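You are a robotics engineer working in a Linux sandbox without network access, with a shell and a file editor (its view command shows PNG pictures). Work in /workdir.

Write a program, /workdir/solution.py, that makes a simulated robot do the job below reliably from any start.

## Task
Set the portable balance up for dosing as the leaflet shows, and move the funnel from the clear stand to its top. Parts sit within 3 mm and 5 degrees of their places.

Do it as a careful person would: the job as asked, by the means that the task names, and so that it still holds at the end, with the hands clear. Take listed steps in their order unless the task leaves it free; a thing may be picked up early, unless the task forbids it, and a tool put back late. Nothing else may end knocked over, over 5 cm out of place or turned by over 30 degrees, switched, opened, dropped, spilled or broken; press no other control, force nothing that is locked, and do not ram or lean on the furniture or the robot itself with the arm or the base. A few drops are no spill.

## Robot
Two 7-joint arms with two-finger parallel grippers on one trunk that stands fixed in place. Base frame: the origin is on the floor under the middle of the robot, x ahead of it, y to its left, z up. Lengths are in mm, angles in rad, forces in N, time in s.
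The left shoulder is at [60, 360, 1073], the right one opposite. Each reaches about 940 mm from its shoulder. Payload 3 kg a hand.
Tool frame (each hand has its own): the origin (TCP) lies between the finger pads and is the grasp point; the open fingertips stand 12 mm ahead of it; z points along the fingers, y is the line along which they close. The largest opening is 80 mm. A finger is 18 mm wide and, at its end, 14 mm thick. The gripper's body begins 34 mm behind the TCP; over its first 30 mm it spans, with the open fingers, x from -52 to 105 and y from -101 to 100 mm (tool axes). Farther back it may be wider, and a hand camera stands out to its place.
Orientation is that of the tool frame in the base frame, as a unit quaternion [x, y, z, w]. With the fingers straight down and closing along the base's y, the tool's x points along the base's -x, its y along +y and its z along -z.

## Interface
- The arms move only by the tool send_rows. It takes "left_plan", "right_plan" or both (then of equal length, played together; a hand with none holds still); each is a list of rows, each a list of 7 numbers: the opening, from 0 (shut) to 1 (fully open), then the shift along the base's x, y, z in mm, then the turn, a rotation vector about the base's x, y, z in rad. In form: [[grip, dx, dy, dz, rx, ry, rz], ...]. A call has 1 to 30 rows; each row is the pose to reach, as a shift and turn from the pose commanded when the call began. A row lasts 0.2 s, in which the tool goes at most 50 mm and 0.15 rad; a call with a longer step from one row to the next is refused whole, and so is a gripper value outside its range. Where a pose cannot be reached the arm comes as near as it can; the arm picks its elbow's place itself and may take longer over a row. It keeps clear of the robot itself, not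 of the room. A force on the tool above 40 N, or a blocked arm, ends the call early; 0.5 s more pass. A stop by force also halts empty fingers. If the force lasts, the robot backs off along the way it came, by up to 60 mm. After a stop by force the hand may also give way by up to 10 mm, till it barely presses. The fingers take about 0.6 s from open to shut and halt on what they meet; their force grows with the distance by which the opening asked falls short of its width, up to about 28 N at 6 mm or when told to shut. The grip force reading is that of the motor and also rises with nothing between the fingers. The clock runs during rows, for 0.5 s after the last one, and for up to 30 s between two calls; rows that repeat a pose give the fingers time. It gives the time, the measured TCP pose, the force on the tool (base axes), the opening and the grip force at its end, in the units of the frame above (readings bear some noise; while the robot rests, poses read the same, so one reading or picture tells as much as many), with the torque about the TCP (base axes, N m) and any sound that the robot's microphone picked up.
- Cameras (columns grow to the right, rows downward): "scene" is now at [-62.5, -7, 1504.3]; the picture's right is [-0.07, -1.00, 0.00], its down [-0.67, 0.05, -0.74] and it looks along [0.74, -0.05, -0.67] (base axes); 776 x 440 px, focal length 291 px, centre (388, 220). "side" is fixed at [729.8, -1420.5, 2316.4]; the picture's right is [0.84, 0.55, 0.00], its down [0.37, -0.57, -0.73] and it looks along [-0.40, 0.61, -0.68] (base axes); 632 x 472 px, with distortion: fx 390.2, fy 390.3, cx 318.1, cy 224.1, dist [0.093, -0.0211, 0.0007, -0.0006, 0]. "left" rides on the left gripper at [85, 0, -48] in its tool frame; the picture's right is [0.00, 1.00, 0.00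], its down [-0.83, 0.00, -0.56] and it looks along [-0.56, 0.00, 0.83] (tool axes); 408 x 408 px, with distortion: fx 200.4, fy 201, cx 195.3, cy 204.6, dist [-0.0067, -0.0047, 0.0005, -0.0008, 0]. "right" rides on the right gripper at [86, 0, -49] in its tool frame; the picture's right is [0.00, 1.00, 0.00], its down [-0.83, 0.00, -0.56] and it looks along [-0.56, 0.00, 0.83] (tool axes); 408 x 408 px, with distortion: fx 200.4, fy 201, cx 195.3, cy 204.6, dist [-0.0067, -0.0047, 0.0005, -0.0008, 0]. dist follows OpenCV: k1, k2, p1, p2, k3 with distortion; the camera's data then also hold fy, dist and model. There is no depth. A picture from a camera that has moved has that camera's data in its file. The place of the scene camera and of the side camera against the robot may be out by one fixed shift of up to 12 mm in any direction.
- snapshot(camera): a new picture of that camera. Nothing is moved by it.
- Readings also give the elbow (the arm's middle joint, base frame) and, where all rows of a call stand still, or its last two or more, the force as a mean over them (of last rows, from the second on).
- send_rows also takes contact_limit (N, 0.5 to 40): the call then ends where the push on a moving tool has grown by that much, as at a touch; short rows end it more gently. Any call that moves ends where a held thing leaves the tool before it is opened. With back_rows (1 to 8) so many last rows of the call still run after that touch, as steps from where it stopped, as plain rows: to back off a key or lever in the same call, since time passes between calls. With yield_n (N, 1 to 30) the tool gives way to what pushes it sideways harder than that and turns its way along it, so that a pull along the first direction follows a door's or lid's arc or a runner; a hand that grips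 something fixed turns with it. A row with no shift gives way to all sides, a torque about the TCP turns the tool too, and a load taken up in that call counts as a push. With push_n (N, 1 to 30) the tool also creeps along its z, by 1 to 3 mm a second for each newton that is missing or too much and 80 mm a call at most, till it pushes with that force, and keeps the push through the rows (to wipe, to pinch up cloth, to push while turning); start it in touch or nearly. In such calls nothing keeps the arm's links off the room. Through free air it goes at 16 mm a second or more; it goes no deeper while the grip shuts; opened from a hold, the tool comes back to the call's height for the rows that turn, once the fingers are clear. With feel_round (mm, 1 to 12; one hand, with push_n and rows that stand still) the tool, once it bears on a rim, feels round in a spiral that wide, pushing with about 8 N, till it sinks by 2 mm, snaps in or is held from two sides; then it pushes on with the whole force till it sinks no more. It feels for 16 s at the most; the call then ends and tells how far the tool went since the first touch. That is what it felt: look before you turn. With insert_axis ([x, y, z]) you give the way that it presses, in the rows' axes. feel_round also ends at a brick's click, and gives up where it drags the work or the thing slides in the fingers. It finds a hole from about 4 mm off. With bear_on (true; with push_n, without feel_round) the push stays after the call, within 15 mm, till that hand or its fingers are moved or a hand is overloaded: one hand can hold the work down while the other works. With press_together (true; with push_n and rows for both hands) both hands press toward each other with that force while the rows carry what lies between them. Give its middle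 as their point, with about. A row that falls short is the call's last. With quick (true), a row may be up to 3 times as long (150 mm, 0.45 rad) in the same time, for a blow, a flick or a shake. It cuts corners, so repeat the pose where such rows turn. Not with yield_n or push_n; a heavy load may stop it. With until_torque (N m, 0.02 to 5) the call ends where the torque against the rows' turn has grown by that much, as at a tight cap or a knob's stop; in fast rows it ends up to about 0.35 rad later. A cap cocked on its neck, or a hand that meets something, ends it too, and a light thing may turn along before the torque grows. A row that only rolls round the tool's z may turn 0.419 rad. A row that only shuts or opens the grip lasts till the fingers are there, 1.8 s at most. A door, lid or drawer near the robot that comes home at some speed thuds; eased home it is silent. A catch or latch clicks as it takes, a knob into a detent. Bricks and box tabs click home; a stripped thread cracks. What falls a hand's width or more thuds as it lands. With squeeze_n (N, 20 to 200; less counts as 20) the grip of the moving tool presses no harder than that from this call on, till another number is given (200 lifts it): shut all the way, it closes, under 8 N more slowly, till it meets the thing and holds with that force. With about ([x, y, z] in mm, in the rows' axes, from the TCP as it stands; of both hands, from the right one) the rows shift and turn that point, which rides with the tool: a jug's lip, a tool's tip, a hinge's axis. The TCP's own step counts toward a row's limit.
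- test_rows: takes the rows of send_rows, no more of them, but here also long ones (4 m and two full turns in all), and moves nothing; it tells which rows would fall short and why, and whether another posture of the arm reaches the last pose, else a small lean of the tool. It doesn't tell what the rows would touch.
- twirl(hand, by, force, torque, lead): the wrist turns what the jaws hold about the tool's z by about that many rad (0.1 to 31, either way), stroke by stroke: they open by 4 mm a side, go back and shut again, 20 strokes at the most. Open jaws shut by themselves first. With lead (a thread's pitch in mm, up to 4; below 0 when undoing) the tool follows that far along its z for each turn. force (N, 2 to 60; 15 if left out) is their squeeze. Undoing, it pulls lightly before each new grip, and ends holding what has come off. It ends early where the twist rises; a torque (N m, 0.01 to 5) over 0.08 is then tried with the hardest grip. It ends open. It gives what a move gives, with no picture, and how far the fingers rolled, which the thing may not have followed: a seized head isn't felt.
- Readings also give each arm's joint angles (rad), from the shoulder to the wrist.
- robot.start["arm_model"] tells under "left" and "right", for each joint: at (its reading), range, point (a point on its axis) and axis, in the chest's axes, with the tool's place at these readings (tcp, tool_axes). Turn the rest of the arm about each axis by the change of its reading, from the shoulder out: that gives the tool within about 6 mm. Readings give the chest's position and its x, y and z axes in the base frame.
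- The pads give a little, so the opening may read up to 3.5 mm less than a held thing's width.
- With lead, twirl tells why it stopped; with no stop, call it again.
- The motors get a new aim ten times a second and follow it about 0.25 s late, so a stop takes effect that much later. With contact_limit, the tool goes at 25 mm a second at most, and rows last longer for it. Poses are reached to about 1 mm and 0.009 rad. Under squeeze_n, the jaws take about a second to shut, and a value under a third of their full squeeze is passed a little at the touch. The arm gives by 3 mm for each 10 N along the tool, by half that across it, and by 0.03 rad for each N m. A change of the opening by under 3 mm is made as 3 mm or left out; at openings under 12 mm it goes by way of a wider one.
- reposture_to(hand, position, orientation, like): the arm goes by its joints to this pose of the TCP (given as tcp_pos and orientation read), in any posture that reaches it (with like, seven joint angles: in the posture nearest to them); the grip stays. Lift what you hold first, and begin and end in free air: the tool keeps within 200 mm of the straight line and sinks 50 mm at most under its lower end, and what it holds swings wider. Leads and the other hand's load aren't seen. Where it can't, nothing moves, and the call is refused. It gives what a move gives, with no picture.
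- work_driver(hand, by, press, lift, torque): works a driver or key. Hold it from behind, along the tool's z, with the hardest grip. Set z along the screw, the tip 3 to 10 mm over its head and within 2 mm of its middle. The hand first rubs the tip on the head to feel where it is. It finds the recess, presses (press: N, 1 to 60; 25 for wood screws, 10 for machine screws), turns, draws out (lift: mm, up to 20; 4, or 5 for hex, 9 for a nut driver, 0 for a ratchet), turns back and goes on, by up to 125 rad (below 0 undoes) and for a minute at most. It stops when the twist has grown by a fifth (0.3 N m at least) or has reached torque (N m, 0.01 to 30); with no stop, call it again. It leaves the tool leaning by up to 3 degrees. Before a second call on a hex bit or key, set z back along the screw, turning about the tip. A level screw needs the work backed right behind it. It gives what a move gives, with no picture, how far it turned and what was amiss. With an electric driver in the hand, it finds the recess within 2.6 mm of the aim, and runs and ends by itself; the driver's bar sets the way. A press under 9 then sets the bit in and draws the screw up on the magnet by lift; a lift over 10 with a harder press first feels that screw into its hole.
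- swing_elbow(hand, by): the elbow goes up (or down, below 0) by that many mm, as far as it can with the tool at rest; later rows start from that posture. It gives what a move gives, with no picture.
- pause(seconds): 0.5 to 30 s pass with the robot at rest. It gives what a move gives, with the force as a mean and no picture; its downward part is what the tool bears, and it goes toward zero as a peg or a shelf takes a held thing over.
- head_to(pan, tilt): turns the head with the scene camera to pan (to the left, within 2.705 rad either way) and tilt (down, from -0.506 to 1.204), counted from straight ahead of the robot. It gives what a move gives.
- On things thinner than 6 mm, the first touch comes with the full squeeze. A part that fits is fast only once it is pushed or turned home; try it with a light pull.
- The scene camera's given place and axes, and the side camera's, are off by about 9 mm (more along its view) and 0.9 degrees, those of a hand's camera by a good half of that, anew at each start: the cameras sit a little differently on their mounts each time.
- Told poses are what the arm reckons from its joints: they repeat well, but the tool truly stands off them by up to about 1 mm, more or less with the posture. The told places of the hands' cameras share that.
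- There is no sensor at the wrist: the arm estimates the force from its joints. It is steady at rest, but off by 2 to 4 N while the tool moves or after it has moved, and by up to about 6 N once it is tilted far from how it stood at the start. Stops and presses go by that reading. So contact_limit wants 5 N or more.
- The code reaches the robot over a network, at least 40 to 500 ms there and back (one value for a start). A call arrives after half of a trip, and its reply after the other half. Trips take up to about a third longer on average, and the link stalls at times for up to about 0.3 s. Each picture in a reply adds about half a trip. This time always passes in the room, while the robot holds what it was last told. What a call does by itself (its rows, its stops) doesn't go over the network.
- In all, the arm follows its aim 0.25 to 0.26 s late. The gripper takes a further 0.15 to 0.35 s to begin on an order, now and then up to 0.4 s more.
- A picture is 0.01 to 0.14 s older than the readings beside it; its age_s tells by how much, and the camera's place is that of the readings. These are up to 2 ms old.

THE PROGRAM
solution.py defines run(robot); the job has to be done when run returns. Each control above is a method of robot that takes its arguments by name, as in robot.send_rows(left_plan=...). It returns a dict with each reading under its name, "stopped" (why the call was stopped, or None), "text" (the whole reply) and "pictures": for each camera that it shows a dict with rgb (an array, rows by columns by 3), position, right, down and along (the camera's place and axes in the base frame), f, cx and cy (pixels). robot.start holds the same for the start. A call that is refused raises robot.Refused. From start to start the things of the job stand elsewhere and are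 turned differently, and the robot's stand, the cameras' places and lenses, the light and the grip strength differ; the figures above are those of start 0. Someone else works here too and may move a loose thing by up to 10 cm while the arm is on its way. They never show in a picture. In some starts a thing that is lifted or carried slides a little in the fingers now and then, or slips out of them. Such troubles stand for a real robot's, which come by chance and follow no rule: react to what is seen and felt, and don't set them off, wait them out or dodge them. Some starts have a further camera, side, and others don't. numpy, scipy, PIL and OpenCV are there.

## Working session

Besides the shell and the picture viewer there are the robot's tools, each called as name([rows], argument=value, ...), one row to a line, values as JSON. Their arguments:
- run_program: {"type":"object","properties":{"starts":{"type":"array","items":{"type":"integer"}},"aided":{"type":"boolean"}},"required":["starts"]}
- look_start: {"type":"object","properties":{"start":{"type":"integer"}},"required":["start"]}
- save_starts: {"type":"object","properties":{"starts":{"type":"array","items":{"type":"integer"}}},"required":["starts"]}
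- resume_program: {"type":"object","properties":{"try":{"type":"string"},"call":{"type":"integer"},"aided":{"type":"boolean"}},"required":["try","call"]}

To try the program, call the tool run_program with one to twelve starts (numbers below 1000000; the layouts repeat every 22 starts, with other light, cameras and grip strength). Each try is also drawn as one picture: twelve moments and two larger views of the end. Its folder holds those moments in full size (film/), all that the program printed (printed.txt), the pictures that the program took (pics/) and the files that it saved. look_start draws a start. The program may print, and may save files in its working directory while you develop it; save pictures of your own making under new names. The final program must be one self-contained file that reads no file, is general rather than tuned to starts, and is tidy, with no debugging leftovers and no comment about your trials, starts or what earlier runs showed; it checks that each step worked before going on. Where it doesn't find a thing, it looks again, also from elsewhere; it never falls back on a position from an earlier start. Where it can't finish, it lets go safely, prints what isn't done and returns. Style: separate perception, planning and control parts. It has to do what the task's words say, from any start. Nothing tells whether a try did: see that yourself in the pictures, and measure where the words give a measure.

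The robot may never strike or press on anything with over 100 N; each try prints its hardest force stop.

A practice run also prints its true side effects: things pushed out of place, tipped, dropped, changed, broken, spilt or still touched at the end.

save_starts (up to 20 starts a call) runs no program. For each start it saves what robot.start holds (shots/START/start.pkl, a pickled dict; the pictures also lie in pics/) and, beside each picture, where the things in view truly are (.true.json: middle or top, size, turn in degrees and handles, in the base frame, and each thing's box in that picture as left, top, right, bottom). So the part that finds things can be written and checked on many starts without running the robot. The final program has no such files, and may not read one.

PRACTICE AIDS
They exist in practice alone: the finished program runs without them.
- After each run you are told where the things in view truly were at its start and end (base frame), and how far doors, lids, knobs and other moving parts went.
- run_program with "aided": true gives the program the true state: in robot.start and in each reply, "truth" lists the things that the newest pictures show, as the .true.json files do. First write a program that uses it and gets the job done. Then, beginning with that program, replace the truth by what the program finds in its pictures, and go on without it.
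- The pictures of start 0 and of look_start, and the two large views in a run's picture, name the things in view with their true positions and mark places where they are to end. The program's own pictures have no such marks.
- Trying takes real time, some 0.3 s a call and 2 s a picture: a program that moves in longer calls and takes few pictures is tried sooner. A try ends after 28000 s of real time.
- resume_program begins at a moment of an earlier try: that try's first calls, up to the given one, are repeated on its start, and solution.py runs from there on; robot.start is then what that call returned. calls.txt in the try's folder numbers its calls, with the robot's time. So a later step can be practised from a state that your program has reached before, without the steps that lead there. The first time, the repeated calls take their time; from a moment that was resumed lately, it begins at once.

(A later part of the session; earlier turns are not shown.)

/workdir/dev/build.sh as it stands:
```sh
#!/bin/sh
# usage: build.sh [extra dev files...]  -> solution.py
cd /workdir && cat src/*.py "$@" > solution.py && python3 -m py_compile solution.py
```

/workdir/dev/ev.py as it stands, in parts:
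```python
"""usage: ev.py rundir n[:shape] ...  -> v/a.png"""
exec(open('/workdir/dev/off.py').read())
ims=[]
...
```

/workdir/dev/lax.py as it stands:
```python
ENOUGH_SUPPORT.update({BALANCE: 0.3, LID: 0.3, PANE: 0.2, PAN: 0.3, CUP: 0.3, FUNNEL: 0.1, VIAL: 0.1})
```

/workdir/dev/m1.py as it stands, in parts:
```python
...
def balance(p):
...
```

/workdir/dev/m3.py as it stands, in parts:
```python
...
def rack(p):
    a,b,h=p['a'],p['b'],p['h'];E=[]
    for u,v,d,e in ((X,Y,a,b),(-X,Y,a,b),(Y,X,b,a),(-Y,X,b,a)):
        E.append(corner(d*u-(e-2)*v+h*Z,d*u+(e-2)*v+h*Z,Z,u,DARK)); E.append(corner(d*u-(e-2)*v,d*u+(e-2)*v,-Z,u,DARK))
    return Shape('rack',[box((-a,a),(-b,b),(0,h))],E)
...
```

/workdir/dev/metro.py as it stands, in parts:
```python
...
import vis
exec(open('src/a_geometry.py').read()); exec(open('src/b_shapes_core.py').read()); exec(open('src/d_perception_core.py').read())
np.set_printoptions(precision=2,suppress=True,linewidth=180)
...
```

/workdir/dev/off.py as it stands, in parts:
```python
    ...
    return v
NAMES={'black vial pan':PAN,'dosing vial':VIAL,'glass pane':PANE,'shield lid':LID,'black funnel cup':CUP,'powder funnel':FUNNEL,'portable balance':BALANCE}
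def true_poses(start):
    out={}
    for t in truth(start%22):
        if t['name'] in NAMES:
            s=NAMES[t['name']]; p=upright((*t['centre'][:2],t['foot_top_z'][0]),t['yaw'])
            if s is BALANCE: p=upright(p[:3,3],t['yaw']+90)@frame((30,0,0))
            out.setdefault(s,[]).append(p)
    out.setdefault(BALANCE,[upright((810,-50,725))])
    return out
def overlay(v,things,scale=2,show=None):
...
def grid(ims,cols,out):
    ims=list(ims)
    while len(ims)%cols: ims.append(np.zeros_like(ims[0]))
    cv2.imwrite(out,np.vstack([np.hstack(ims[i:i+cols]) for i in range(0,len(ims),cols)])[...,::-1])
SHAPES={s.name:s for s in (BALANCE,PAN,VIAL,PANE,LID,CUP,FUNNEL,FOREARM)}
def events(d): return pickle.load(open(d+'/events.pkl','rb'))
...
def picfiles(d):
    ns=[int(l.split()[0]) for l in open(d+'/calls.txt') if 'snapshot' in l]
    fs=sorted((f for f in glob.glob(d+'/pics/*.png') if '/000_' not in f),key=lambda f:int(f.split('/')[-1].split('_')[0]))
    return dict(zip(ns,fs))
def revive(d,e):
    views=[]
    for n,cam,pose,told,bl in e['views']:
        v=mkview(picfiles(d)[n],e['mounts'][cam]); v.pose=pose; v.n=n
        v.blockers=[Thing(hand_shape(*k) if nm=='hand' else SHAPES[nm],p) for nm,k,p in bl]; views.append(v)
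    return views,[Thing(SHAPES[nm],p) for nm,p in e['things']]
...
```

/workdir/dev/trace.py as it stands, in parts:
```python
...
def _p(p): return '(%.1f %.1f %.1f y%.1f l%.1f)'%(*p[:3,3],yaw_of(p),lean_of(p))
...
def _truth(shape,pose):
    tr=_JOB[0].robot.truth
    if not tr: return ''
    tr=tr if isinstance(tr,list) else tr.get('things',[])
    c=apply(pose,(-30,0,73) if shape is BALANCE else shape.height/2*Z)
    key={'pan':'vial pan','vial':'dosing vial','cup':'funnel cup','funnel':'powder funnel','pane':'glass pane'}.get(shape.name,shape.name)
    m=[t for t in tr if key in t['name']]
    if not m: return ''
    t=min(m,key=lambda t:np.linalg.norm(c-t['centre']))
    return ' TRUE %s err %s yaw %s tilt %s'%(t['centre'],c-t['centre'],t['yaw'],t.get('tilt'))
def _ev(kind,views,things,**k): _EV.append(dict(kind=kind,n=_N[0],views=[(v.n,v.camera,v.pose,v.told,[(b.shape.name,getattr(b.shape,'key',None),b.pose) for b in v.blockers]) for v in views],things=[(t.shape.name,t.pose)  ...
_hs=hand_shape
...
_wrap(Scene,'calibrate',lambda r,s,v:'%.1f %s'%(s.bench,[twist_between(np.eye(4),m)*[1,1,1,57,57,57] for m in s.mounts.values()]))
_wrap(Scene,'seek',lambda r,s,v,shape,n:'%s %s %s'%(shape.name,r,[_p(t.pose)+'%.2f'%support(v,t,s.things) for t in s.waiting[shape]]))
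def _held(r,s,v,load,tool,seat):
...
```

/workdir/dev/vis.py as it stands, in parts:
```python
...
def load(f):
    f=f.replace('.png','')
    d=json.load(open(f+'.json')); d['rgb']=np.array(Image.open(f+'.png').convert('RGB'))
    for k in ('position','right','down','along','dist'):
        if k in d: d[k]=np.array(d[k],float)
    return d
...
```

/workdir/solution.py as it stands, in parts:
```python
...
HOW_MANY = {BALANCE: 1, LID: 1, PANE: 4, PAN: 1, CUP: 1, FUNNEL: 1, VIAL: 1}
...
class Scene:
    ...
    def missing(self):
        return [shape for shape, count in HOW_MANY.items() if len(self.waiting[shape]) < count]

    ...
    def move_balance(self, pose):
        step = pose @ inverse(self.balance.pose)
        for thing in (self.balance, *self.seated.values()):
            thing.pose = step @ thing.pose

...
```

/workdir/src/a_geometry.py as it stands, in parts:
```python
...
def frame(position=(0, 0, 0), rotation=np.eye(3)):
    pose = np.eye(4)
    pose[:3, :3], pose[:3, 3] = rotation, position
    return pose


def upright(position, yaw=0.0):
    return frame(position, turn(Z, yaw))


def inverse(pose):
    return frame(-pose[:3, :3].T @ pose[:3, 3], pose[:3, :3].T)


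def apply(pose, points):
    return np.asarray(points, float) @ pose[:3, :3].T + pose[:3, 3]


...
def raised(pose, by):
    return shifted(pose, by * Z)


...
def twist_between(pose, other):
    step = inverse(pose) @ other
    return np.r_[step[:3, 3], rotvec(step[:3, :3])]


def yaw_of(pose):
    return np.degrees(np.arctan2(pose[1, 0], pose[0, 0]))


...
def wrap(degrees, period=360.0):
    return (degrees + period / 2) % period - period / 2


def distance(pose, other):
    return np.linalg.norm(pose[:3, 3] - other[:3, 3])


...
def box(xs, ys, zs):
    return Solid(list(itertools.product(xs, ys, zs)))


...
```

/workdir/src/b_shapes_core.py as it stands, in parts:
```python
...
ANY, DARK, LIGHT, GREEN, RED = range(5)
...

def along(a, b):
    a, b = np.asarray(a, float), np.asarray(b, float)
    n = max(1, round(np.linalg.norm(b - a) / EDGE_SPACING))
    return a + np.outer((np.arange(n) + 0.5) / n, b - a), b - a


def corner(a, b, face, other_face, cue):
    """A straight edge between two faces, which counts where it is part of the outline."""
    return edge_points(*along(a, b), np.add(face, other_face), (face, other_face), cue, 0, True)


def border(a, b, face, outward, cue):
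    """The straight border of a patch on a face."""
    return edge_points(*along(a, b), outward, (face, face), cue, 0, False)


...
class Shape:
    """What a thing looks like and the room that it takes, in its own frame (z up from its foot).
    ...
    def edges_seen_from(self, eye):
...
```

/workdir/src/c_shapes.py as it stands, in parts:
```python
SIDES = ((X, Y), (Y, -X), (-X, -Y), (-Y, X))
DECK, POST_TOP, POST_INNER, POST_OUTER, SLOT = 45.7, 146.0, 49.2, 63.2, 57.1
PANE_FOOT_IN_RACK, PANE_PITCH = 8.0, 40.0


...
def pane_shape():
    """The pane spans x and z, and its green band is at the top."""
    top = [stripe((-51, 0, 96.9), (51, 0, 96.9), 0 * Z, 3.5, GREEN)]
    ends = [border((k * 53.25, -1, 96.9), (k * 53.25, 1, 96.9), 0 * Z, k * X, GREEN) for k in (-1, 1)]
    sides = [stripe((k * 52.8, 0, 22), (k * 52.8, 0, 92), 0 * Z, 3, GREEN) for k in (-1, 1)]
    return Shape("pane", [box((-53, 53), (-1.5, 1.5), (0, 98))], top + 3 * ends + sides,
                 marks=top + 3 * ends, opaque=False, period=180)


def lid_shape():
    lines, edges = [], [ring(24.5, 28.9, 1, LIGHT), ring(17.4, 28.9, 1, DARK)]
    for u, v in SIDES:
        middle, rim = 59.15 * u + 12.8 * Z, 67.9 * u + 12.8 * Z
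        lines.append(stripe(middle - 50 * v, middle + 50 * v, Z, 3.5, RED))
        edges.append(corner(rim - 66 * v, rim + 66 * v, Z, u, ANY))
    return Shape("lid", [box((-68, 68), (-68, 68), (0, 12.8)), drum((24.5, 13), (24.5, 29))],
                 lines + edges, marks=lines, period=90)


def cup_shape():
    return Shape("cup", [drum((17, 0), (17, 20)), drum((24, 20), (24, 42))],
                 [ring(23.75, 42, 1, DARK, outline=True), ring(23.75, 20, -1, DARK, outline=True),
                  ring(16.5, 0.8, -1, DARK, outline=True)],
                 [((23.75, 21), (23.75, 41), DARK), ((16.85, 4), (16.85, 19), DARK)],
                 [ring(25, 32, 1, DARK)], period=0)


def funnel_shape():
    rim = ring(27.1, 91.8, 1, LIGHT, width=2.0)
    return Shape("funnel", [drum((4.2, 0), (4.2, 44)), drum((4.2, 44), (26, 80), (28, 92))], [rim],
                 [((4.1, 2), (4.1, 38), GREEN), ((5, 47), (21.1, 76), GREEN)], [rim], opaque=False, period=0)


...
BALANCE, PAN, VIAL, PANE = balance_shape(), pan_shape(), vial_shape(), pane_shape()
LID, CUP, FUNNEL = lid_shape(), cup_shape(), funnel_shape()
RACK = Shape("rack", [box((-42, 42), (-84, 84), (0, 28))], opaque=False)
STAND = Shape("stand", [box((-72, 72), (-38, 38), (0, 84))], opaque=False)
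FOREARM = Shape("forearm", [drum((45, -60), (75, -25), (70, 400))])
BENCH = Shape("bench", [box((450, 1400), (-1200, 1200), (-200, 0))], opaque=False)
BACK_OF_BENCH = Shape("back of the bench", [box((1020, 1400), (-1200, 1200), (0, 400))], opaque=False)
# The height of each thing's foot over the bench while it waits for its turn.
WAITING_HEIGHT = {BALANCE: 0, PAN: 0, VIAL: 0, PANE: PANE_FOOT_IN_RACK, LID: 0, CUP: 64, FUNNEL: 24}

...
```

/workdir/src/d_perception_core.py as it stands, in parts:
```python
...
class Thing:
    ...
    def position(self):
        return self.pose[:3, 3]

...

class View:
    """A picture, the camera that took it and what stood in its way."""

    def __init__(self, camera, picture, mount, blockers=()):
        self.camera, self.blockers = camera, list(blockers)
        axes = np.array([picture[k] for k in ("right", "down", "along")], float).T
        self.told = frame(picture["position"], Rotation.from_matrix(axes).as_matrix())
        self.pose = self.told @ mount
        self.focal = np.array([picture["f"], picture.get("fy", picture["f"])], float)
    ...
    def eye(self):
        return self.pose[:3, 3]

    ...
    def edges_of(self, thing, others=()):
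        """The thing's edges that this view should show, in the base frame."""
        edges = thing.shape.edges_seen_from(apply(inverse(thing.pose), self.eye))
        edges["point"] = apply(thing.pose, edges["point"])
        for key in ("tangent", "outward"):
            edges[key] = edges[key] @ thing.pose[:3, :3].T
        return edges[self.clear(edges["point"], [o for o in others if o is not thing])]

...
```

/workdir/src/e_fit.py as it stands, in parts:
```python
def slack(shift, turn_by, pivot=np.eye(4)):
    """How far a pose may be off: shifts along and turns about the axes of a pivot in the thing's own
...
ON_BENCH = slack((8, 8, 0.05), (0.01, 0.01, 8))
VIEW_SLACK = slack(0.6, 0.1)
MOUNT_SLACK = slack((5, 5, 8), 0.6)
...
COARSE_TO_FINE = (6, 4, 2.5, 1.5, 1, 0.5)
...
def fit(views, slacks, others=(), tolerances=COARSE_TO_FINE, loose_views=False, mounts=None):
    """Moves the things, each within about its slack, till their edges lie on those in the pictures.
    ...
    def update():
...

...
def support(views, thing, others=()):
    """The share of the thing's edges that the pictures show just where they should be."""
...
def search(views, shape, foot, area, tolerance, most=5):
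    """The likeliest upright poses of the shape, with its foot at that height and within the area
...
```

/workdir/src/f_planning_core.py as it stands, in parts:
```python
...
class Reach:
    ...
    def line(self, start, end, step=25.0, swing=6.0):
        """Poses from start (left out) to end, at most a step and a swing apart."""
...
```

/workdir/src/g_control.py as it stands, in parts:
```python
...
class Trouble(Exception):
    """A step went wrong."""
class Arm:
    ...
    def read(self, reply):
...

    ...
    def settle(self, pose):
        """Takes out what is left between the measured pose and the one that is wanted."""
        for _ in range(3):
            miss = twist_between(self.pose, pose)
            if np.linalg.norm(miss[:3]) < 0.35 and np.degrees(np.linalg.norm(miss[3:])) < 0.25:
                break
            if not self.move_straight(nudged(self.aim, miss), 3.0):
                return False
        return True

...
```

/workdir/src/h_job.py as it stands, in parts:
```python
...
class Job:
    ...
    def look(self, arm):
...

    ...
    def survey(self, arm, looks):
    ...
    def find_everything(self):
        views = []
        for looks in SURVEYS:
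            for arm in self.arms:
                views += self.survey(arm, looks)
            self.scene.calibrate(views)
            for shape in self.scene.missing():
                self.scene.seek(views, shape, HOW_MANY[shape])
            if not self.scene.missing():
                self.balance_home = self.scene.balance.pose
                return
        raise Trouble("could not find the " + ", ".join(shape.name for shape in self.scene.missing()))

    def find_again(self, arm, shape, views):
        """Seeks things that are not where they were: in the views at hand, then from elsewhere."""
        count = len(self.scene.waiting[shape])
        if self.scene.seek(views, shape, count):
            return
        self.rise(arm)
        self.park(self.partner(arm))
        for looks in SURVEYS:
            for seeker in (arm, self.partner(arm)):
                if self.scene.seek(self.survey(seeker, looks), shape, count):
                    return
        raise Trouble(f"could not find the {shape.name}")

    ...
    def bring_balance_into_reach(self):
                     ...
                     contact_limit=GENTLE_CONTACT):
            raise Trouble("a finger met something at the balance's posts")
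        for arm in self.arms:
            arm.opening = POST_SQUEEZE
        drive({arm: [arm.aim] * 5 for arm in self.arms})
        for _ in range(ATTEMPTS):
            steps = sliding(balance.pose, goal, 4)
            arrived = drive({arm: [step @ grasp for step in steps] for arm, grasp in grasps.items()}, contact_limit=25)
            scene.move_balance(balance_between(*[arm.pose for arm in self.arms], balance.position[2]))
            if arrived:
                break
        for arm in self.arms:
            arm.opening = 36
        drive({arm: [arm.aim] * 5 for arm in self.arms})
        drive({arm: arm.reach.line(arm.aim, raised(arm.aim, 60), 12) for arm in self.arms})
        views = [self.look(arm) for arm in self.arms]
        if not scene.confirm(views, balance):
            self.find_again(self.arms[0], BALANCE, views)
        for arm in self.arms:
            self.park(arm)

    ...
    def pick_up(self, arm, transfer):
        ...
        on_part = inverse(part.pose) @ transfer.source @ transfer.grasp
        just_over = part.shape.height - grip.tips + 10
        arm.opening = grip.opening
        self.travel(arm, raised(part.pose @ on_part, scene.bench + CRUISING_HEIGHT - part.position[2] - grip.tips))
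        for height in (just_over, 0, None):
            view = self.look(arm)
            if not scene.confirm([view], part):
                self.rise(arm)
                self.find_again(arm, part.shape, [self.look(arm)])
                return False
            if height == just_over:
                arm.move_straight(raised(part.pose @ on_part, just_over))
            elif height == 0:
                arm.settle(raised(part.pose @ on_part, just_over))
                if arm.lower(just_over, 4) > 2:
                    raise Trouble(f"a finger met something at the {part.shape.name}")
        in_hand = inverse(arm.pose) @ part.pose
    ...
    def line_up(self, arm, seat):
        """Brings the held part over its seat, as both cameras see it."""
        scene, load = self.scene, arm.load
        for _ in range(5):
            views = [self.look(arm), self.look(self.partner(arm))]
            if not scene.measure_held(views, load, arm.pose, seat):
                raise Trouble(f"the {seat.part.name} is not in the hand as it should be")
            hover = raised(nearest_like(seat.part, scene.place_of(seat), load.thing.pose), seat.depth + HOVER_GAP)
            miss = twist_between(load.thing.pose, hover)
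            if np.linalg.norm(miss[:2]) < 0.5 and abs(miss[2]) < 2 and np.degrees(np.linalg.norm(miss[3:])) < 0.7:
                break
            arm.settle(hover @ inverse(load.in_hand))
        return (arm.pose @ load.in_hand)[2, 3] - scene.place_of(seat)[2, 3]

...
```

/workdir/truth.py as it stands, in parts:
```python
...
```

View /workdir/v/a.png

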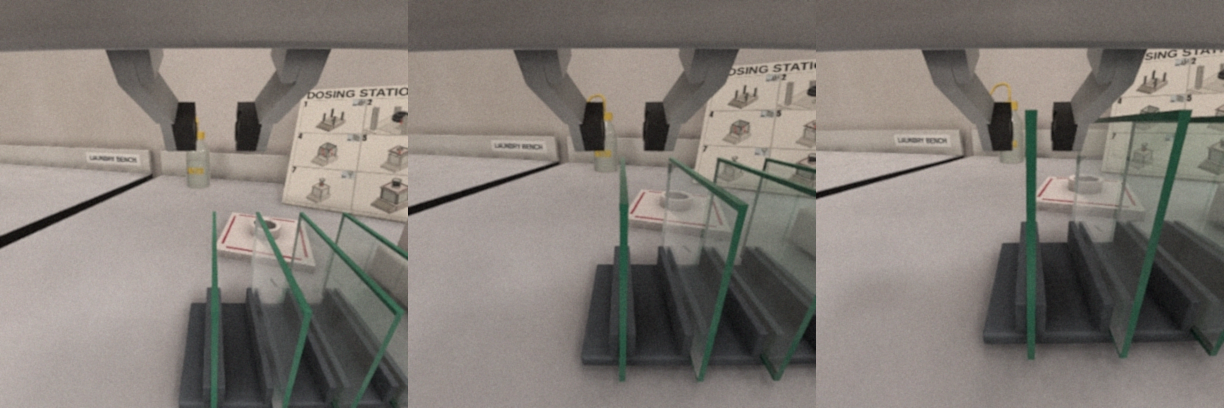

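```bash
cd /workdir && python3 - <<'EOF'
p='src/b_shapes_core.py'; s=open(p).read()
s=s.replace('''def along(a, b):''','''def moved(edges, pose):
    edges = edges.copy()
    edges["point"] = apply(pose, edges["point"])
    for key in ("tangent", "outward", "faces"):
        edges[key] = edges[key] @ pose[:3, :3].T
    return edges


def along(a, b):''')
open(p,'w').write(s)

p='src/c_shapes.py'; s=open(p).read()
s=s.replace('''def lid_shape():''','''def rack_shape():
    """The panes stand across y."""
    edges, marks = [], []
    for (u, v), (out, half) in zip(SIDES, 2 * ((42, 82), (84, 40))):
        a, b = out * u - half * v, out * u + half * v
        edges += [corner(a + 6.3 * Z, b + 6.3 * Z, Z, u, DARK), corner(a, b, -Z, u, DARK)]
        marks.append(border(a + 3 * Z, b + 3 * Z, Z, u, DARK))
    return Shape("rack", [box((-42, 42), (-84, 84), (0, 6.3)), box((-36, 36), (-68, 68), (6.3, 28))],
                 edges, marks=marks, period=180)


def lid_shape():''')
s=s.replace('''LID, CUP, FUNNEL = lid_shape(), cup_shape(), funnel_shape()
RACK = Shape("rack", [box((-42, 42), (-84, 84), (0, 28))], opaque=False)
''','''LID, CUP, FUNNEL, RACK = lid_shape(), cup_shape(), funnel_shape(), rack_shape()
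''')
s=s.replace("PANE_FOOT_IN_RACK, PANE_PITCH = 8.0, 40.0\n","RACK_SLOTS = [frame((0, y, 8.0)) for y in (-60, -20, 20, 60)]\n")
s=s.replace("WAITING_HEIGHT = {BALANCE: 0, PAN: 0, VIAL: 0, PANE: PANE_FOOT_IN_RACK, LID: 0, CUP: 64, FUNNEL: 24}","WAITING_HEIGHT = {BALANCE: 0, RACK: 0, LID: 0, PAN: 0, CUP: 64, FUNNEL: 24, VIAL: 0}")
s=s.replace('''top + 3 * ends + sides,
                 marks=top + 3 * ends, opaque=False, period=180)''','''top + sides, marks=top,
                 opaque=False, period=180)''')
s=s.replace('''    ends = [border((k * 53.25, -1, 96.9), (k * 53.25, 1, 96.9), 0 * Z, k * X, GREEN) for k in (-1, 1)]
''','')
open(p,'w').write(s)

p='src/d_perception_core.py'; s=open(p).read()
s=s.replace('''        edges = thing.shape.edges_seen_from(apply(inverse(thing.pose), self.eye))
        edges["point"] = apply(thing.pose, edges["point"])
        for key in ("tangent", "outward"):
            edges[key] = edges[key] @ thing.pose[:3, :3].T
''','''        edges = moved(thing.shape.edges_seen_from(apply(inverse(thing.pose), self.eye)), thing.pose)
''')
s=s.replace('''class View:''','''def joined(store, contents):
    """One thing that stands for a store with what it holds."""
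    members = [(thing.shape, inverse(store.pose) @ thing.pose) for thing in (store, *contents)]
    return Thing(Shape(store.shape.name, store.shape.solids, [moved(shape.edges, pose) for shape, pose in members],
                       marks=[moved(shape.marks, pose) for shape, pose in members]), store.pose)


class View:''')
open(p,'w').write(s)
EOF
cat > src/e_scene.py <<'EOF'


USUAL_BENCH_HEIGHT = 725.0
WORK_AREA = ((540, 1010), (-520, 420))
# The support that a thing needs to count as seen; glass shows fewer of its edges.
ENOUGH_SUPPORT = {"balance": 0.45, "lid": 0.5, "rack": 0.4, "pane": 0.35, "pan": 0.4, "cup": 0.4,
                  "funnel": 0.3, "vial": 0.28}


class Scene:
    """What is known of the bench and the things on it, and of how the cameras sit on the hands."""

    def __init__(self):
        self.bench = USUAL_BENCH_HEIGHT
        self.mounts = {"left": np.eye(4), "right": np.eye(4)}
        self.waiting = {shape: [Thing(shape, np.eye(4))] for shape in WAITING_HEIGHT}
        self.waiting[PANE] = [Thing(PANE, slot) for slot in RACK_SLOTS]
        self.balance, self.rack = self.waiting[BALANCE][0], self.waiting[RACK][0]
        self.stand = Thing(STAND, np.eye(4))
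        self.unfound = [self.waiting[shape][0] for shape in WAITING_HEIGHT]
        self.seated = {}

    @property
    def things(self):
        return [*itertools.chain(*self.waiting.values()), *self.seated.values(), self.stand]

    def obstacles(self, *left_out):
        furniture = [Thing(shape, frame(self.bench * Z)) for shape in (BENCH, BACK_OF_BENCH)]
        return [thing for thing in self.things if thing not in left_out] + furniture

    def holder_of(self, seat):
        return next(thing for thing in (self.balance, *self.seated.values()) if thing.shape is seat.holder)

    def place_of(self, seat):
        return self.holder_of(seat).pose @ seat.pose

    def company(self, thing):
        """The things that move when this one is moved."""
        groups = ([self.balance, *self.seated.values()], [self.rack, *self.waiting[PANE]],
                  [self.stand, *self.waiting[CUP], *self.waiting[FUNNEL]])
        return next((group for group in groups if thing in group), [thing])

    def move(self, thing, pose):
        step = pose @ inverse(thing.pose)
        for member in self.company(thing):
            member.pose = step @ member.pose

    def stand_in(self, thing):
        """A copy of the thing to try poses with; the rack's has the panes in it."""
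        return joined(thing, self.waiting[PANE]) if thing is self.rack else Thing(thing.shape, thing.pose)

    def is_seen(self, views, thing, others=None):
        return support(views, thing, others or self.things) >= ENOUGH_SUPPORT[thing.shape.name]

    def calibrate(self, views):
        """Fits the cameras' mounts and the bench's height to the things that are easy to see."""
        for view in views:
            view.pose = view.told @ self.mounts[view.camera]
        plain = []
        for shape in (BALANCE, RACK, LID, PAN, CUP):
            model = self.stand_in(self.waiting[shape][0]).shape
            plain += [Thing(model, pose) for pose in
                      search(views, model, self.bench + WAITING_HEIGHT[shape], WORK_AREA, 4, 1)]
        for tolerances in ((8, 6, 4, 3, 2), (2, 1.5, 1, 1)):
            self.bench += fit(views, dict.fromkeys(plain, ON_BENCH), (), tolerances, True, self.mounts)
            plain = [thing for thing in plain if self.is_seen(views, thing, plain)]

    def seek(self, views, thing):
        """Searches the whole work area for a waiting thing."""
        model, others = self.stand_in(thing).shape, self.obstacles(thing)
        found = [Thing(model, pose) for pose in
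                 search(views, model, self.bench + WAITING_HEIGHT[thing.shape], WORK_AREA, 1.5, 8)]
        for trial in found:
            fit(views, {trial: ON_BENCH}, others, (4, 2.5, 1.5, 1, 0.5))
        best = max(found, key=lambda trial: support(views, trial, others))
        if not self.is_seen(views, best, others):
            return False
        if thing in self.unfound:
            self.unfound.remove(thing)
            if thing.shape in (CUP, FUNNEL):
                thing.pose = best.pose
                self.place_stand()
        self.move(thing, best.pose)
        return True

    def confirm(self, views, thing):
        """Refines a waiting thing's pose, if the views show it about where it was."""
        if thing.shape is PANE and not self.confirm(views, self.rack):
            return False
        trial, others = self.stand_in(thing), self.obstacles(thing)
        if thing.shape is PANE:
            fit(views, {trial: IN_RACK}, others, COARSE_TO_FINE[2:])
        else:
            fit(views, {trial: ON_BENCH}, others)
        if distance(trial.pose, thing.pose) > 8 or not self.is_seen(views, trial, others):
            return False
        if thing in (self.balance, self.rack):
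            self.move(thing, trial.pose)
        thing.pose = trial.pose
        return True

    def place_stand(self):
        """Infers the clear stand from the cup and the funnel in it."""
        cup, funnel = self.waiting[CUP][0].position, self.waiting[FUNNEL][0].position
        (x, y, _), line = (cup + funnel) / 2, cup - funnel
        self.stand.pose = upright((x, y, self.bench), np.degrees(np.arctan2(line[1], line[0])))

    def measure_held(self, views, load, tool, seat):
        """Fits the held part together with its holder, so that the errors common to both drop out."""
        part, holder = load.thing, self.holder_of(seat)
        part.pose = tool @ load.in_hand
        slacks = {self.balance: slack((1.5, 1.5, 0.3), (0.1, 0.1, 1)),
                  part: slack((3, 0.8, 3), (0.3, 1.0, 0.3), inverse(load.in_hand))}
        slacks.setdefault(holder, slack((1.5, 1.5, 0.7), (0.2, 0.2, 1)))
        before = self.balance.pose
        fit(views, slacks, self.things, loose_views=True)
        self.balance.pose = upright((*self.balance.position[:2], before[2, 3]), yaw_of(self.balance.pose))
        load.in_hand = inverse(tool) @ part.pose
        return self.is_seen(views, part) and self.is_seen(views, holder)

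    def measure_seated(self, views, part, seat):
        """How far a part that was let go lies from its seat, in mm and degrees; None if it isn't there."""
        part.pose = nearest_like(part.shape, self.place_of(seat), part.pose)
        middle = frame(part.shape.height / 2 * Z)
        fit(views, {self.balance: slack((1.5, 1.5, 0.05), (0.01, 0.01, 1)), part: slack(3, 3, middle)},
            self.things, loose_views=True)
        if not self.is_seen(views, part):
            return None
        miss = twist_between(nearest_like(part.shape, self.place_of(seat), part.pose) @ middle, part.pose @ middle)
        return np.linalg.norm(miss[:3]), np.degrees(np.linalg.norm(miss[3:]))


def nearest_like(shape, place, pose):
    """Of the poses in which the shape fills the place alike, the one that is turned most like the pose."""
    relative = place[:3, :3].T @ pose[:3, :3]
    spin = np.degrees(np.arctan2(relative[1, 0] - relative[0, 1], relative[0, 0] + relative[1, 1]))
    return place @ upright((0, 0, 0), spin - wrap(spin, shape.period) if shape.period else spin)

EOF
python3 - <<'EOF'
p='/workdir/src/e_fit.py'; s=open(p).read()
s=s.replace("VIEW_SLACK =","IN_RACK = slack((0.3, 0.5, 0.05), (0.5, 0.01, 0.5))\nVIEW_SLACK =")
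open(p,'w').write(s)
p='/workdir/src/h_job.py'; s=open(p).read()
s=s.replace('''            for shape in self.scene.missing():
                self.scene.seek(views, shape, HOW_MANY[shape])
            if not self.scene.missing():''','''            if all([self.scene.seek(views, thing) for thing in list(self.scene.unfound)]):''')
s=s.replace('''", ".join(shape.name for shape in self.scene.missing())''','''", ".join(thing.shape.name for thing in self.scene.unfound)''')
s=s.replace('''    def find_again(self, arm, shape, views):
        """Seeks things that are not where they were: in the views at hand, then from elsewhere."""
        count = len(self.scene.waiting[shape])
        if self.scene.seek(views, shape, count):''','''    def find_again(self, arm, thing, views):
        """Seeks a thing that is not where it was: in the views at hand, then from elsewhere."""
        thing = self.scene.rack if thing.shape is PANE else thing
        if self.scene.seek(views, thing):''')
s=s.replace("self.scene.seek(self.survey(seeker, looks), shape, count)","self.scene.seek(self.survey(seeker, looks), thing)")
s=s.replace('''raise Trouble(f"could not find the {shape.name}")''','''raise Trouble(f"could not find the {thing.shape.name}")''')
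s=s.replace("self.find_again(self.arms[0], BALANCE, views)","self.find_again(self.arms[0], balance, views)")
s=s.replace("self.find_again(arm, part.shape, [self.look(arm)])","self.find_again(arm, part, [self.look(arm)])")
s=s.replace("scene.move_balance(balance_between","scene.move(balance, balance_between")
s=s.replace("np.linalg.norm(miss[:2]) < 0.5 and","np.linalg.norm(miss[:2]) < 0.8 and")
open(p,'w').write(s)
p='/workdir/src/g_control.py'; s=open(p).read()
s=s.replace("np.linalg.norm(miss[:3]) < 0.35 and","np.linalg.norm(miss[:3]) < 0.6 and")
open(p,'w').write(s)
p='/workdir/dev/trace.py'; s=open(p).read()
s=s.replace('''lambda r,s,v,shape,n:'%s %s %s'%(shape.name,r,[_p(t.pose)+'%.2f'%support(v,t,s.things) for t in s.waiting[shape]]))''','''lambda r,s,v,t:'%s %s %s'%(t.shape.name,r,_p(t.pose)))''')
s=s.replace("things=[(t.shape.name,t.pose) for t in things]","things=[(t.shape.name,t.pose) for t in things if 'bench' not in t.shape.name]")
s=s.replace("'pane':'glass pane'}","'pane':'glass pane','rack':'pane rack'}")
s=s.replace("m=[t for t in tr if key in t['name']]","m=[t for t in tr if t['name'].endswith(key)]")
open(p,'w').write(s)
open('/workdir/dev/lax.py','w').write('ENOUGH_SUPPORT.update(balance=0.3, lid=0.3, pane=0.2, rack=0.3, pan=0.3, cup=0.3, funnel=0.1, vial=0.1)\n')
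p='/workdir/dev/off.py'; s=open(p).read()
s=s.replace("CUP,FUNNEL,FOREARM)}","CUP,FUNNEL,FOREARM,RACK,STAND)}").replace("'portable balance':BALANCE}","'portable balance':BALANCE,'pane rack':RACK}")
s=s.replace("            out.setdefault(s,[])","            if s is RACK: p=upright(p[:3,3],t['yaw']+90)\n            out.setdefault(s,[])")
open(p,'w').write(s)
EOF
cat > dev/t_rack.py <<'EOF'
exec(open('/workdir/dev/off.py').read())
d='runs/014_start1'; EV=events(d); ims=[]
T=true_poses(1); sc=Scene(); sc.move(sc.rack,raised(T[RACK][0],0.6))
for n in (141,143,153,155):
    e=[e for e in EV if e['n']==n][0]; views,things=revive(d,e)
    t=sc.stand_in(sc.rack); fit(views,{t:ON_BENCH}); print(n,twist_between(sc.rack.pose,t.pose),support(views,t))
    ims.append(overlay(views[0],[t],1.5))
grid(ims[:2],2,'v/a.png')
EOF
python3 dev/t_rack.py
```

```text
141 [-1.3  -1.43  0.02  0.   -0.   -0.  ] 0.6798927782268718
143 [-0.98 -1.53 -0.    0.   -0.   -0.  ] 0.4692948890463417
153 [-1.28 -1.43  0.02  0.   -0.    0.  ] 0.6656252491070425
155 [-0.27 -1.47 -0.01  0.   -0.    0.  ] 0.47531196217005545
```

View /workdir/v/a.png

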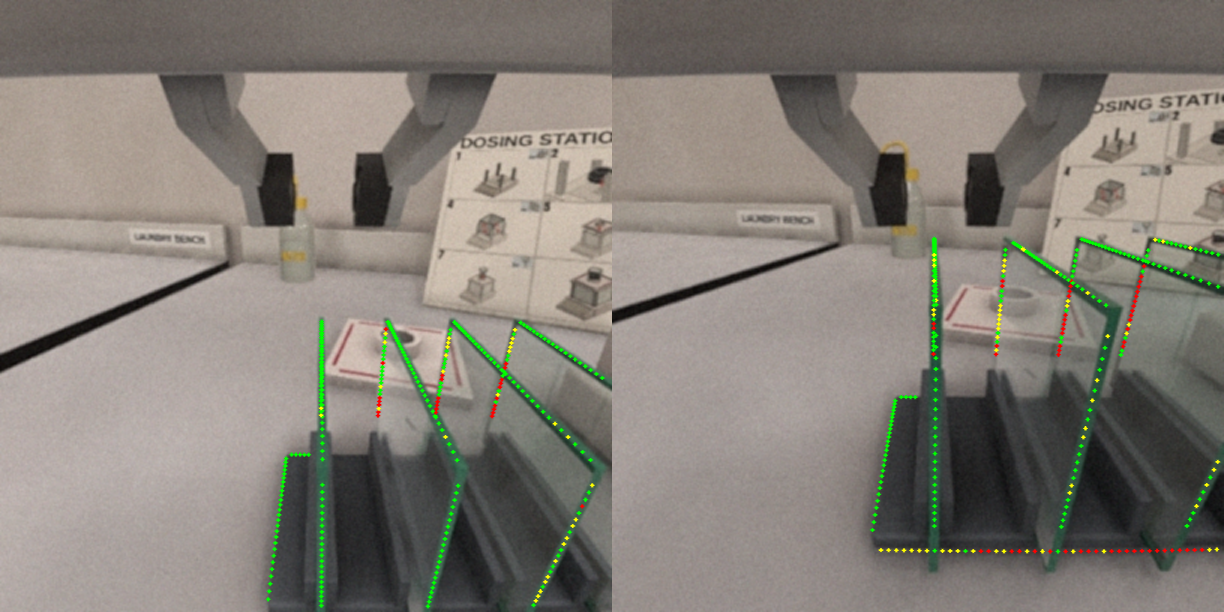

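```bash
cd /workdir && dev/build.sh dev/lax.py dev/trace.py && echo ok
```

```text
ok
```

run_program(starts=[1], aided=true)

```text
start 1: the program ran to its end; ended at 244 s after 146 calls; force stops 0; side effects: dose pane2 is still touched; picture: runs/015_start1/film.png
truly, at the start (base frame, mm): black vial pan middle [615.0, -124.0, 738.0], turned -93.0 degrees; dosing vial middle [635.0, -288.0, 753.0], turned -89.0 degrees; glass pane middle [684.0, 237.0, 782.0], turned 15.0 degrees; glass pane middle [695.0, 199.0, 782.0], turned 15.0 degrees; glass pane middle [705.0, 160.0, 782.0], turned 15.0 degrees; glass pane middle [716.0, 122.0, 782.0], turned 15.0 degrees; shield lid middle [879.0, 203.0, 740.0], turned -91.0 degrees; black funnel cup middle [870.0, -246.0, 810.0], turned -120.0 degrees; powder funnel middle [835.0, -306.0, 795.0], turned -120.0 degrees; pane rack middle [700.0, 180.0, 739.0], turned -75.0 degrees; clear stand middle [852.0, -277.0, 767.0], turned -120.0 degrees; portable balance middle [780.0, -50.0, 798.0], turned -90.0 degrees
truly, at the end (base frame, mm): black vial pan middle [778.0, -25.0, 787.0], turned -77.0 degrees; dosing vial middle [778.0, -25.0, 816.0], turned -72.0 degrees; glass pane middle [684.0, 237.0, 782.0], turned 15.0 degrees; glass pane middle [695.0, 199.0, 782.0], turned 15.0 degrees; glass pane middle [832.0, -6.0, 925.0], turned -73.0 degrees; glass pane middle [716.0, 121.0, 782.0], turned 15.0 degrees; shield lid middle [879.0, 203.0, 740.0], turned -91.0 degrees; black funnel cup middle [870.0, -246.0, 810.0], turned -120.0 degrees; powder funnel middle [835.0, -306.0, 795.0], turned -120.0 degrees; portable balance middle [749.0, -33.0, 798.0], turned -74.0 degrees;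 clear stand middle [852.0, -277.0, 767.0], turned -120.0 degrees; pane rack middle [700.0, 179.0, 739.0], turned -75.0 degrees; leaflet middle [1113.0, -57.0, 858.0], turned -100.0 degrees
Stopped: the pane would not go in
```

```bash
cd /workdir && awk '/back pane in its slots/{f=1} f' runs/015_start1/log.txt | cut -c1-200 | sed 's/ \[[0-9.]*s\]//'
```

```text
95 choose_transfer the back pane in its slots left cost 3.7 grasp [-14.   0.  95.] pick [15. 35.  0.] spare 218 place [-73.9  35.   -0. ] spare 26
95 plan_view [ 822.4 -148.5 1016.1] [86.1 23.7  0. ]
96    rows r 11 [  46.8 -122.6  110.5] g80  -> [ 822.2 -148.5 1016. ] f [ 1.1 -1.  -1.7] w 80.0 t 185.6 q7 -1.16
97    rows l 11 [ 34.7  17.8 -21. ] g20  -> [691.6 156.7 906.2] f [ 0.4  1.3 -1. ] w 20.0 t 188.5 q7 0.24
98 is_seen rack True (699.1 178.3 725.8 y14.9 l0.0) 0.63 TRUE [700.0, 180.0, 739.0] err [-0.9 -1.7  0.8] yaw -75.0 tilt 0
98 is_seen pane True (704.4 158.7 733.8 y14.8 l0.1) 0.73 TRUE [705.0, 160.0, 782.0] err [-0.6 -1.3  0.8] yaw 15.0 tilt 0
99    rows l 6 [ -1.3  -1.2 -48.9] g20  -> [690.6 155.7 857. ] f [-1.3  1.9  0.3] w 20.0 t 190.6 q7 0.22
100 is_seen rack True (699.3 178.3 725.8 y14.8 l0.0) 0.51 TRUE [700.0, 180.0, 739.0] err [-0.7 -1.7  0.8] yaw -75.0 tilt 0
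100 is_seen pane True (704.4 158.9 733.8 y14.8 l0.1) 0.61 TRUE [705.0, 160.0, 782.0] err [-0.5 -1.1  0.8] yaw 15.0 tilt 0
101    rows l 3 [ 0.3 -0.5 -0.2] g20  -> [690.6 155.5 857.2] f [-0.7  2.5  0.1] w 20.0 t 192.2 q7 0.21
102    rows l 3 [ 0.3 -0.3 -0.4] g20  -> [691.4 154.4 856. ] f [-0.5  2.8  0.3] w 20.0 t 193.5 q7 0.23
103    rows l 2 [-0.5  0.8  0.8] g20  -> [691.3 155.6 856.9] f [ 0.4  1.6 -0.8] w 20.0 t 194.6 q7 0.22
104    rows l 10 [  0.   0. -28.] g20 {'contact_limit': 7.0} -> [690.7 155.3 828.9] f [-1.1  0.1 -0.2] w 20.0 t 197.2 q7 0.19
105 is_seen rack True (699.5 178.4 725.8 y14.7 l0.0) 0.41 TRUE [700.0, 180.0, 739.0] err [-0.5 -1.6  0.8] yaw -75.0 tilt 0
105 is_seen pane True (704.5 159.3 733.8 y15.2 l0.0) 0.69 TRUE [705.0, 160.0, 782.0] err [-0.5 -0.7  0.8] yaw 15.0 tilt 0
106    rows l 3 [0. 0. 0.] g0  -> [690.7 155.4 829. ] f [-1.2  0.4  0. ] w 2.5 t 199.2 q7 0.19
107    rows l 8 [ 0.  0. 30.] g0  -> [690.6 155.3 859. ] f [-0.2  1.  -4. ] w 2.5 t 201.4 q7 0.20
108    rows l 9 [  0.    0.  126.8] g0  -> [690.4 155.3 985.8] f [-0.4  0.7 -2.4] w 2.5 t 203.9 q7 0.27
109    rows l 16 [ 137.1 -150.8    0. ] g0  -> [828.2   4.9 985.7] f [-1.2  0.5 -3.9] w 2.5 t 207.9 q7 -1.27
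110    rows l 4 [  0.   -0.  -13.1] g0  -> [828.2   4.7 973. ] f [-0.7  1.5 -2.9] w 2.5 t 209.3 q7 -1.28
112 is_seen pane True (831.7 -11.0 877.7 y-74.2 l0.2) 0.43 0.53 TRUE [832.0, -11.0, 926.0] err [-0.2 -0.1  0.7] yaw -74.0 tilt 0
112 is_seen balance True (777.9 -25.5 725.7 y16.1 l0.0) 0.74 0.74 TRUE [749.0, -33.0, 798.0] err [ 0.1 -0.8  0.7] yaw -74.0 tilt 0
112 measure_held pane True off seat [  1.   -1.4 106.3  -0.2   0.1  -0.3]
113    rows l 3 [ 0.7  1.5 -0. ] g0  -> [829.    6.  973.3] f [-1.   1.  -3.2] w 2.5 t 211.2 q7 -1.29
114    rows l 2 [-0.1  0.2 -0.3] g0  -> [828.9   6.  973.2] f [-1.1  1.2 -3.1] w 2.5 t 212.3 q7 -1.29
115    rows l 2 [-0.   0.2 -0.2] g0  -> [828.4   7.  972.4] f [-0.6  1.3 -3.1] w 2.5 t 213.3 q7 -1.30
117 is_seen pane True (832.5 -11.4 877.9 y-74.7 l0.4) 0.51 0.53 TRUE [833.0, -9.0, 926.0] err [-0.7 -2.1  0.9] yaw -74.0 tilt 0
117 is_seen balance True (777.9 -25.4 725.7 y16.2 l0.0) 0.68 0.72 TRUE [749.0, -33.0, 798.0] err [ 0.1 -0.8  0.7] yaw -74.0 tilt 0
117 measure_held pane True off seat [  1.7  -0.7 106.5   0.1  -0.4  -0.8]
118    rows l 4 [ 0.3  1.3 -0.1] g0  -> [828.9   7.7 971.6] f [ 0.2  0.5 -3.1] w 2.5 t 215.5 q7 -1.27
119    rows l 3 [-0.2  0.6  0.7] g0  -> [829.    8.7 972.7] f [ 0.   0.2 -3.8] w 2.5 t 216.8 q7 -1.28
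120    rows l 3 [-0.3 -0.4 -0.4] g0  -> [827.7   7.8 972.5] f [-0.7  0.8 -4. ] w 2.5 t 218.0 q7 -1.29
122 is_seen pane True (832.2 -10.7 878.0 y-74.3 l0.3) 0.54 0.52 TRUE [832.0, -7.0, 926.0] err [ 0.  -3.6  1. ] yaw -73.0 tilt 0
122 is_seen balance True (777.9 -25.6 725.7 y16.1 l0.0) 0.68 0.73 TRUE [749.0, -33.0, 798.0] err [ 0.1 -0.9  0.7] yaw -74.0 tilt 0
122 measure_held pane True off seat [  0.8  -0.8 106.6   0.2  -0.2  -0.4]
123    rows l 3 [ 0.8  0.7 -0.2] g0  -> [829.5   8.9 972.5] f [-1.5  0.4 -3.8] w 2.5 t 220.0 q7 -1.27
124    rows l 3 [-1.  -0.4 -0.2] g0  -> [827.9   9.  971.9] f [-0.7  0.4 -2.9] w 2.5 t 221.3 q7 -1.28
125    rows l 3 [ 0.6 -0.5  0.4] g0  -> [828.9   8.1 972.5] f [-1.  0. -2.] w 2.5 t 222.5 q7 -1.27
127 is_seen pane True (832.4 -10.6 877.9 y-73.8 l0.4) 0.58 0.52 TRUE [833.0, -7.0, 926.0] err [-0.3 -3.4  0.9] yaw -73.0 tilt 0
127 is_seen balance True (777.9 -25.5 725.7 y16.1 l0.0) 0.68 0.73 TRUE [749.0, -33.0, 798.0] err [ 0.1 -0.9  0.7] yaw -74.0 tilt 0
127 measure_held pane True off seat [  0.8  -0.7 106.6  -0.4  -0.1   0.1]
128    rows l 3 [-0.1  0.6 -0.2] g0  -> [828.7   7.9 972.3] f [-0.4  0.2 -1.8] w 2.5 t 224.4 q7 -1.28
129    rows l 2 [ 0.1  0.8 -0. ] g0  -> [828.7   8.8 972.1] f [-0.2 -0.1 -2.6] w 2.5 t 225.5 q7 -1.28
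130    rows l 3 [ 0.1 -0.1  0.2] g0  -> [828.6   9.  972.4] f [-0.5  0.9 -3.1] w 2.5 t 226.7 q7 -1.28
132 is_seen pane True (832.9 -9.7 878.0 y-73.8 l0.2) 0.52 0.52 TRUE [833.0, -6.0, 926.0] err [-0.2 -3.6  1. ] yaw -73.0 tilt 0
132 is_seen balance True (777.8 -25.5 725.7 y16.2 l0.0) 0.66 0.72 TRUE [749.0, -33.0, 798.0] err [-0.  -0.9  0.7] yaw -74.0 tilt 0
132 measure_held pane True off seat [  0.2   0.2 106.7   0.1  -0.2   0.1]
133    rows l 12 [  0.   0. -14.] g0 {'contact_limit': 7.0} -> [828.7   9.  966.4] f [ 0.2  1.2 -0.7] w 2.5 t 230.0 q7 -1.29 STOP stopped in row 10 (left hand): the force on the tool changed by as muc
133    TEXT left joints allow a turn about the tool's z of: [2.443, -3.316] | stopped in row 10 (left hand): the force on the tool changed by as much as was asked; the commanded pose now lies on the r
134    rows l 4 [ 0.2 -0.2  5.7] g0  -> [828.5   9.1 971.9] f [ 0.3  1.5 -5. ] w 2.5 t 231.4 q7 -1.28
136 is_seen pane True (832.7 -10.0 877.7 y-73.8 l0.2) 0.57 0.52 TRUE [833.0, -6.0, 925.0] err [-0.3 -3.8  1.7] yaw -73.0 tilt 0
136 is_seen balance True (777.8 -25.5 725.7 y16.2 l0.0) 0.66 0.72 TRUE [749.0, -33.0, 798.0] err [-0.  -0.8  0.7] yaw -74.0 tilt 0
136 measure_held pane True off seat [  0.4  -0.  106.3   0.   -0.2   0.1]
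137    rows l 12 [  0.   0. -14.] g0 {'contact_limit': 7.0} -> [828.5   8.7 966.5] f [ 0.1  0.8 -1.8] w 2.5 t 234.6 q7 -1.28 STOP stopped in row 9 (left hand): the force on the tool changed by as much
137    TEXT left joints allow a turn about the tool's z of: [2.443, -3.316] | stopped in row 9 (left hand): the force on the tool changed by as much as was asked; the commanded pose now lies on the ro
138    rows l 4 [0.4 0.1 5.6] g0  -> [829.2   9.  971.6] f [-0.8  0.2 -3.9] w 2.5 t 236.1 q7 -1.28
140 is_seen pane True (833.3 -10.1 877.1 y-73.8 l0.3) 0.56 0.51 TRUE [834.0, -6.0, 925.0] err [-0.8 -3.8  1.1] yaw -73.0 tilt 0
140 is_seen balance True (777.8 -25.5 725.7 y16.2 l0.0) 0.66 0.73 TRUE [749.0, -33.0, 798.0] err [-0.  -0.9  0.7] yaw -74.0 tilt 0
140 measure_held pane True off seat [  0.7   0.6 105.8   0.   -0.3   0. ]
141    rows l 2 [-0.5 -0.   0.6] g0  -> [829.3   9.1 972.5] f [-0.8  0.  -3.2] w 2.5 t 237.8 q7 -1.27
142    rows l 3 [-0.6 -0.1 -0.3] g0  -> [828.2   8.8 972.3] f [ 0.4  0.1 -2.6] w 2.5 t 239.1 q7 -1.27
144 is_seen pane True (832.4 -10.1 877.8 y-73.9 l0.3) 0.51 0.51 TRUE [833.0, -6.0, 925.0] err [-0.7 -4.3  1.8] yaw -73.0 tilt 1
144 is_seen balance True (777.8 -25.5 725.7 y16.2 l0.0) 0.67 0.73 TRUE [749.0, -33.0, 798.0] err [-0.  -0.9  0.7] yaw -74.0 tilt 0
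144 measure_held pane True off seat [  0.4  -0.4 106.4   0.2   0.2  -0.1]
145    rows l 12 [  0.   0. -14.] g0 {'contact_limit': 7.0} -> [828.    8.5 966.1] f [-0.4  1.2 -1.3] w 2.5 t 242.5 q7 -1.28 STOP stopped in row 10 (left hand): the force on the tool changed by as muc
145    TEXT left joints allow a turn about the tool's z of: [2.443, -3.316] | stopped in row 10 (left hand): the force on the tool changed by as much as was asked; the commanded pose now lies on the r
146    rows l 4 [-0.2  0.1  6.4] g0  -> [827.8   9.2 972. ] f [ 0.   1.4 -4.5] w 2.5 t 244.0 q7 -1.27
146 TROUBLE the pane would not go in
```

```bash
cd /workdir && cat > dev/ov.py <<'EOF'
"""usage: ov.py rundir n[:shape] ... [raw] -> v/a.png whole pictures with overlay of the first thing"""
exec(open('/workdir/dev/off.py').read())
ims=[]; raw='raw' in sys.argv
for a in sys.argv[1:]:
    if a=='raw': continue
    if '/' in a: d=a; EV=events(d); continue
    n,*nm=a.split(':')
    es=[e for e in EV if e['n']==int(n) and (not nm or e['things'][0][0]==nm[0])]
    views,things=revive(d,es[0]); ims+=[overlay(v,things,1.5,[] if raw else things[:1]) for v in views[:4]]
grid(ims,min(2,len(ims)),'/workdir/v/a.png')
EOF
python3 dev/ov.py runs/015_start1 132:pane
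```

```text
(no output)
```

View /workdir/v/a.png

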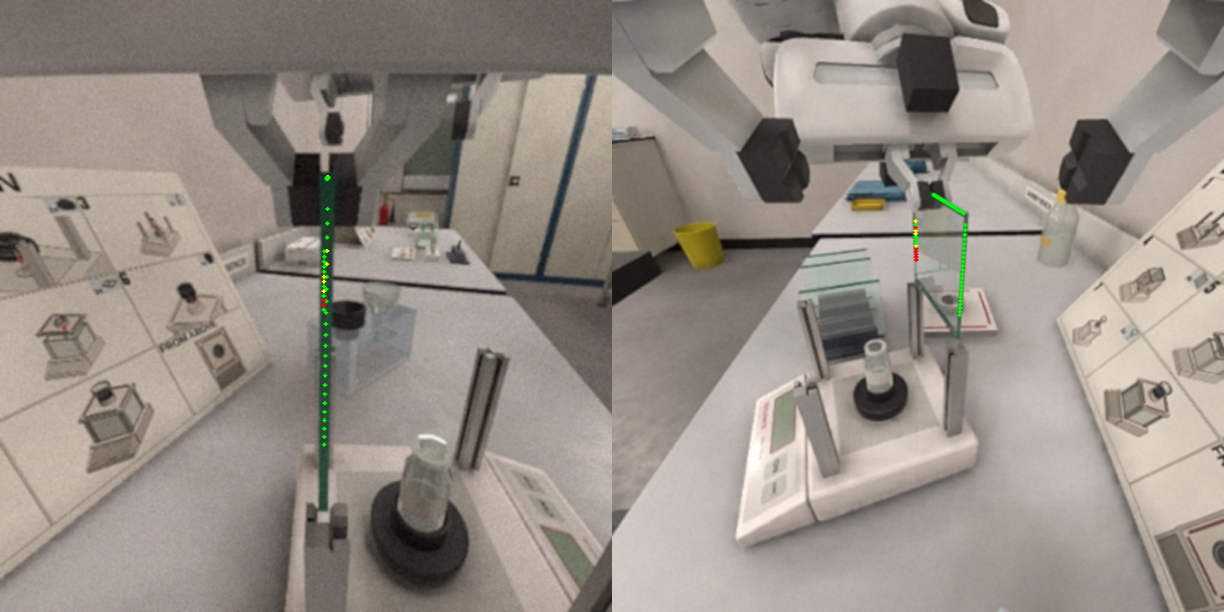

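```bash
cd /workdir && python3 - <<'EOF'
exec(open('/workdir/dev/off.py').read())
d='runs/015_start1'; pf=picfiles(d)
a=cv2.imread(pf[132])[::-1,::-1,::-1][110:270,170:270]; b=cv2.imread(pf[131])[::-1,::-1,::-1][290:390,185:250]
a=cv2.resize(a,None,fx=4.5,fy=4.5,interpolation=cv2.INTER_CUBIC); b=cv2.resize(b,(468,720),interpolation=cv2.INTER_CUBIC)
cv2.imwrite('v/a.png',np.hstack([a,b])[...,::-1])
EOF
```

```text
(no output)
```

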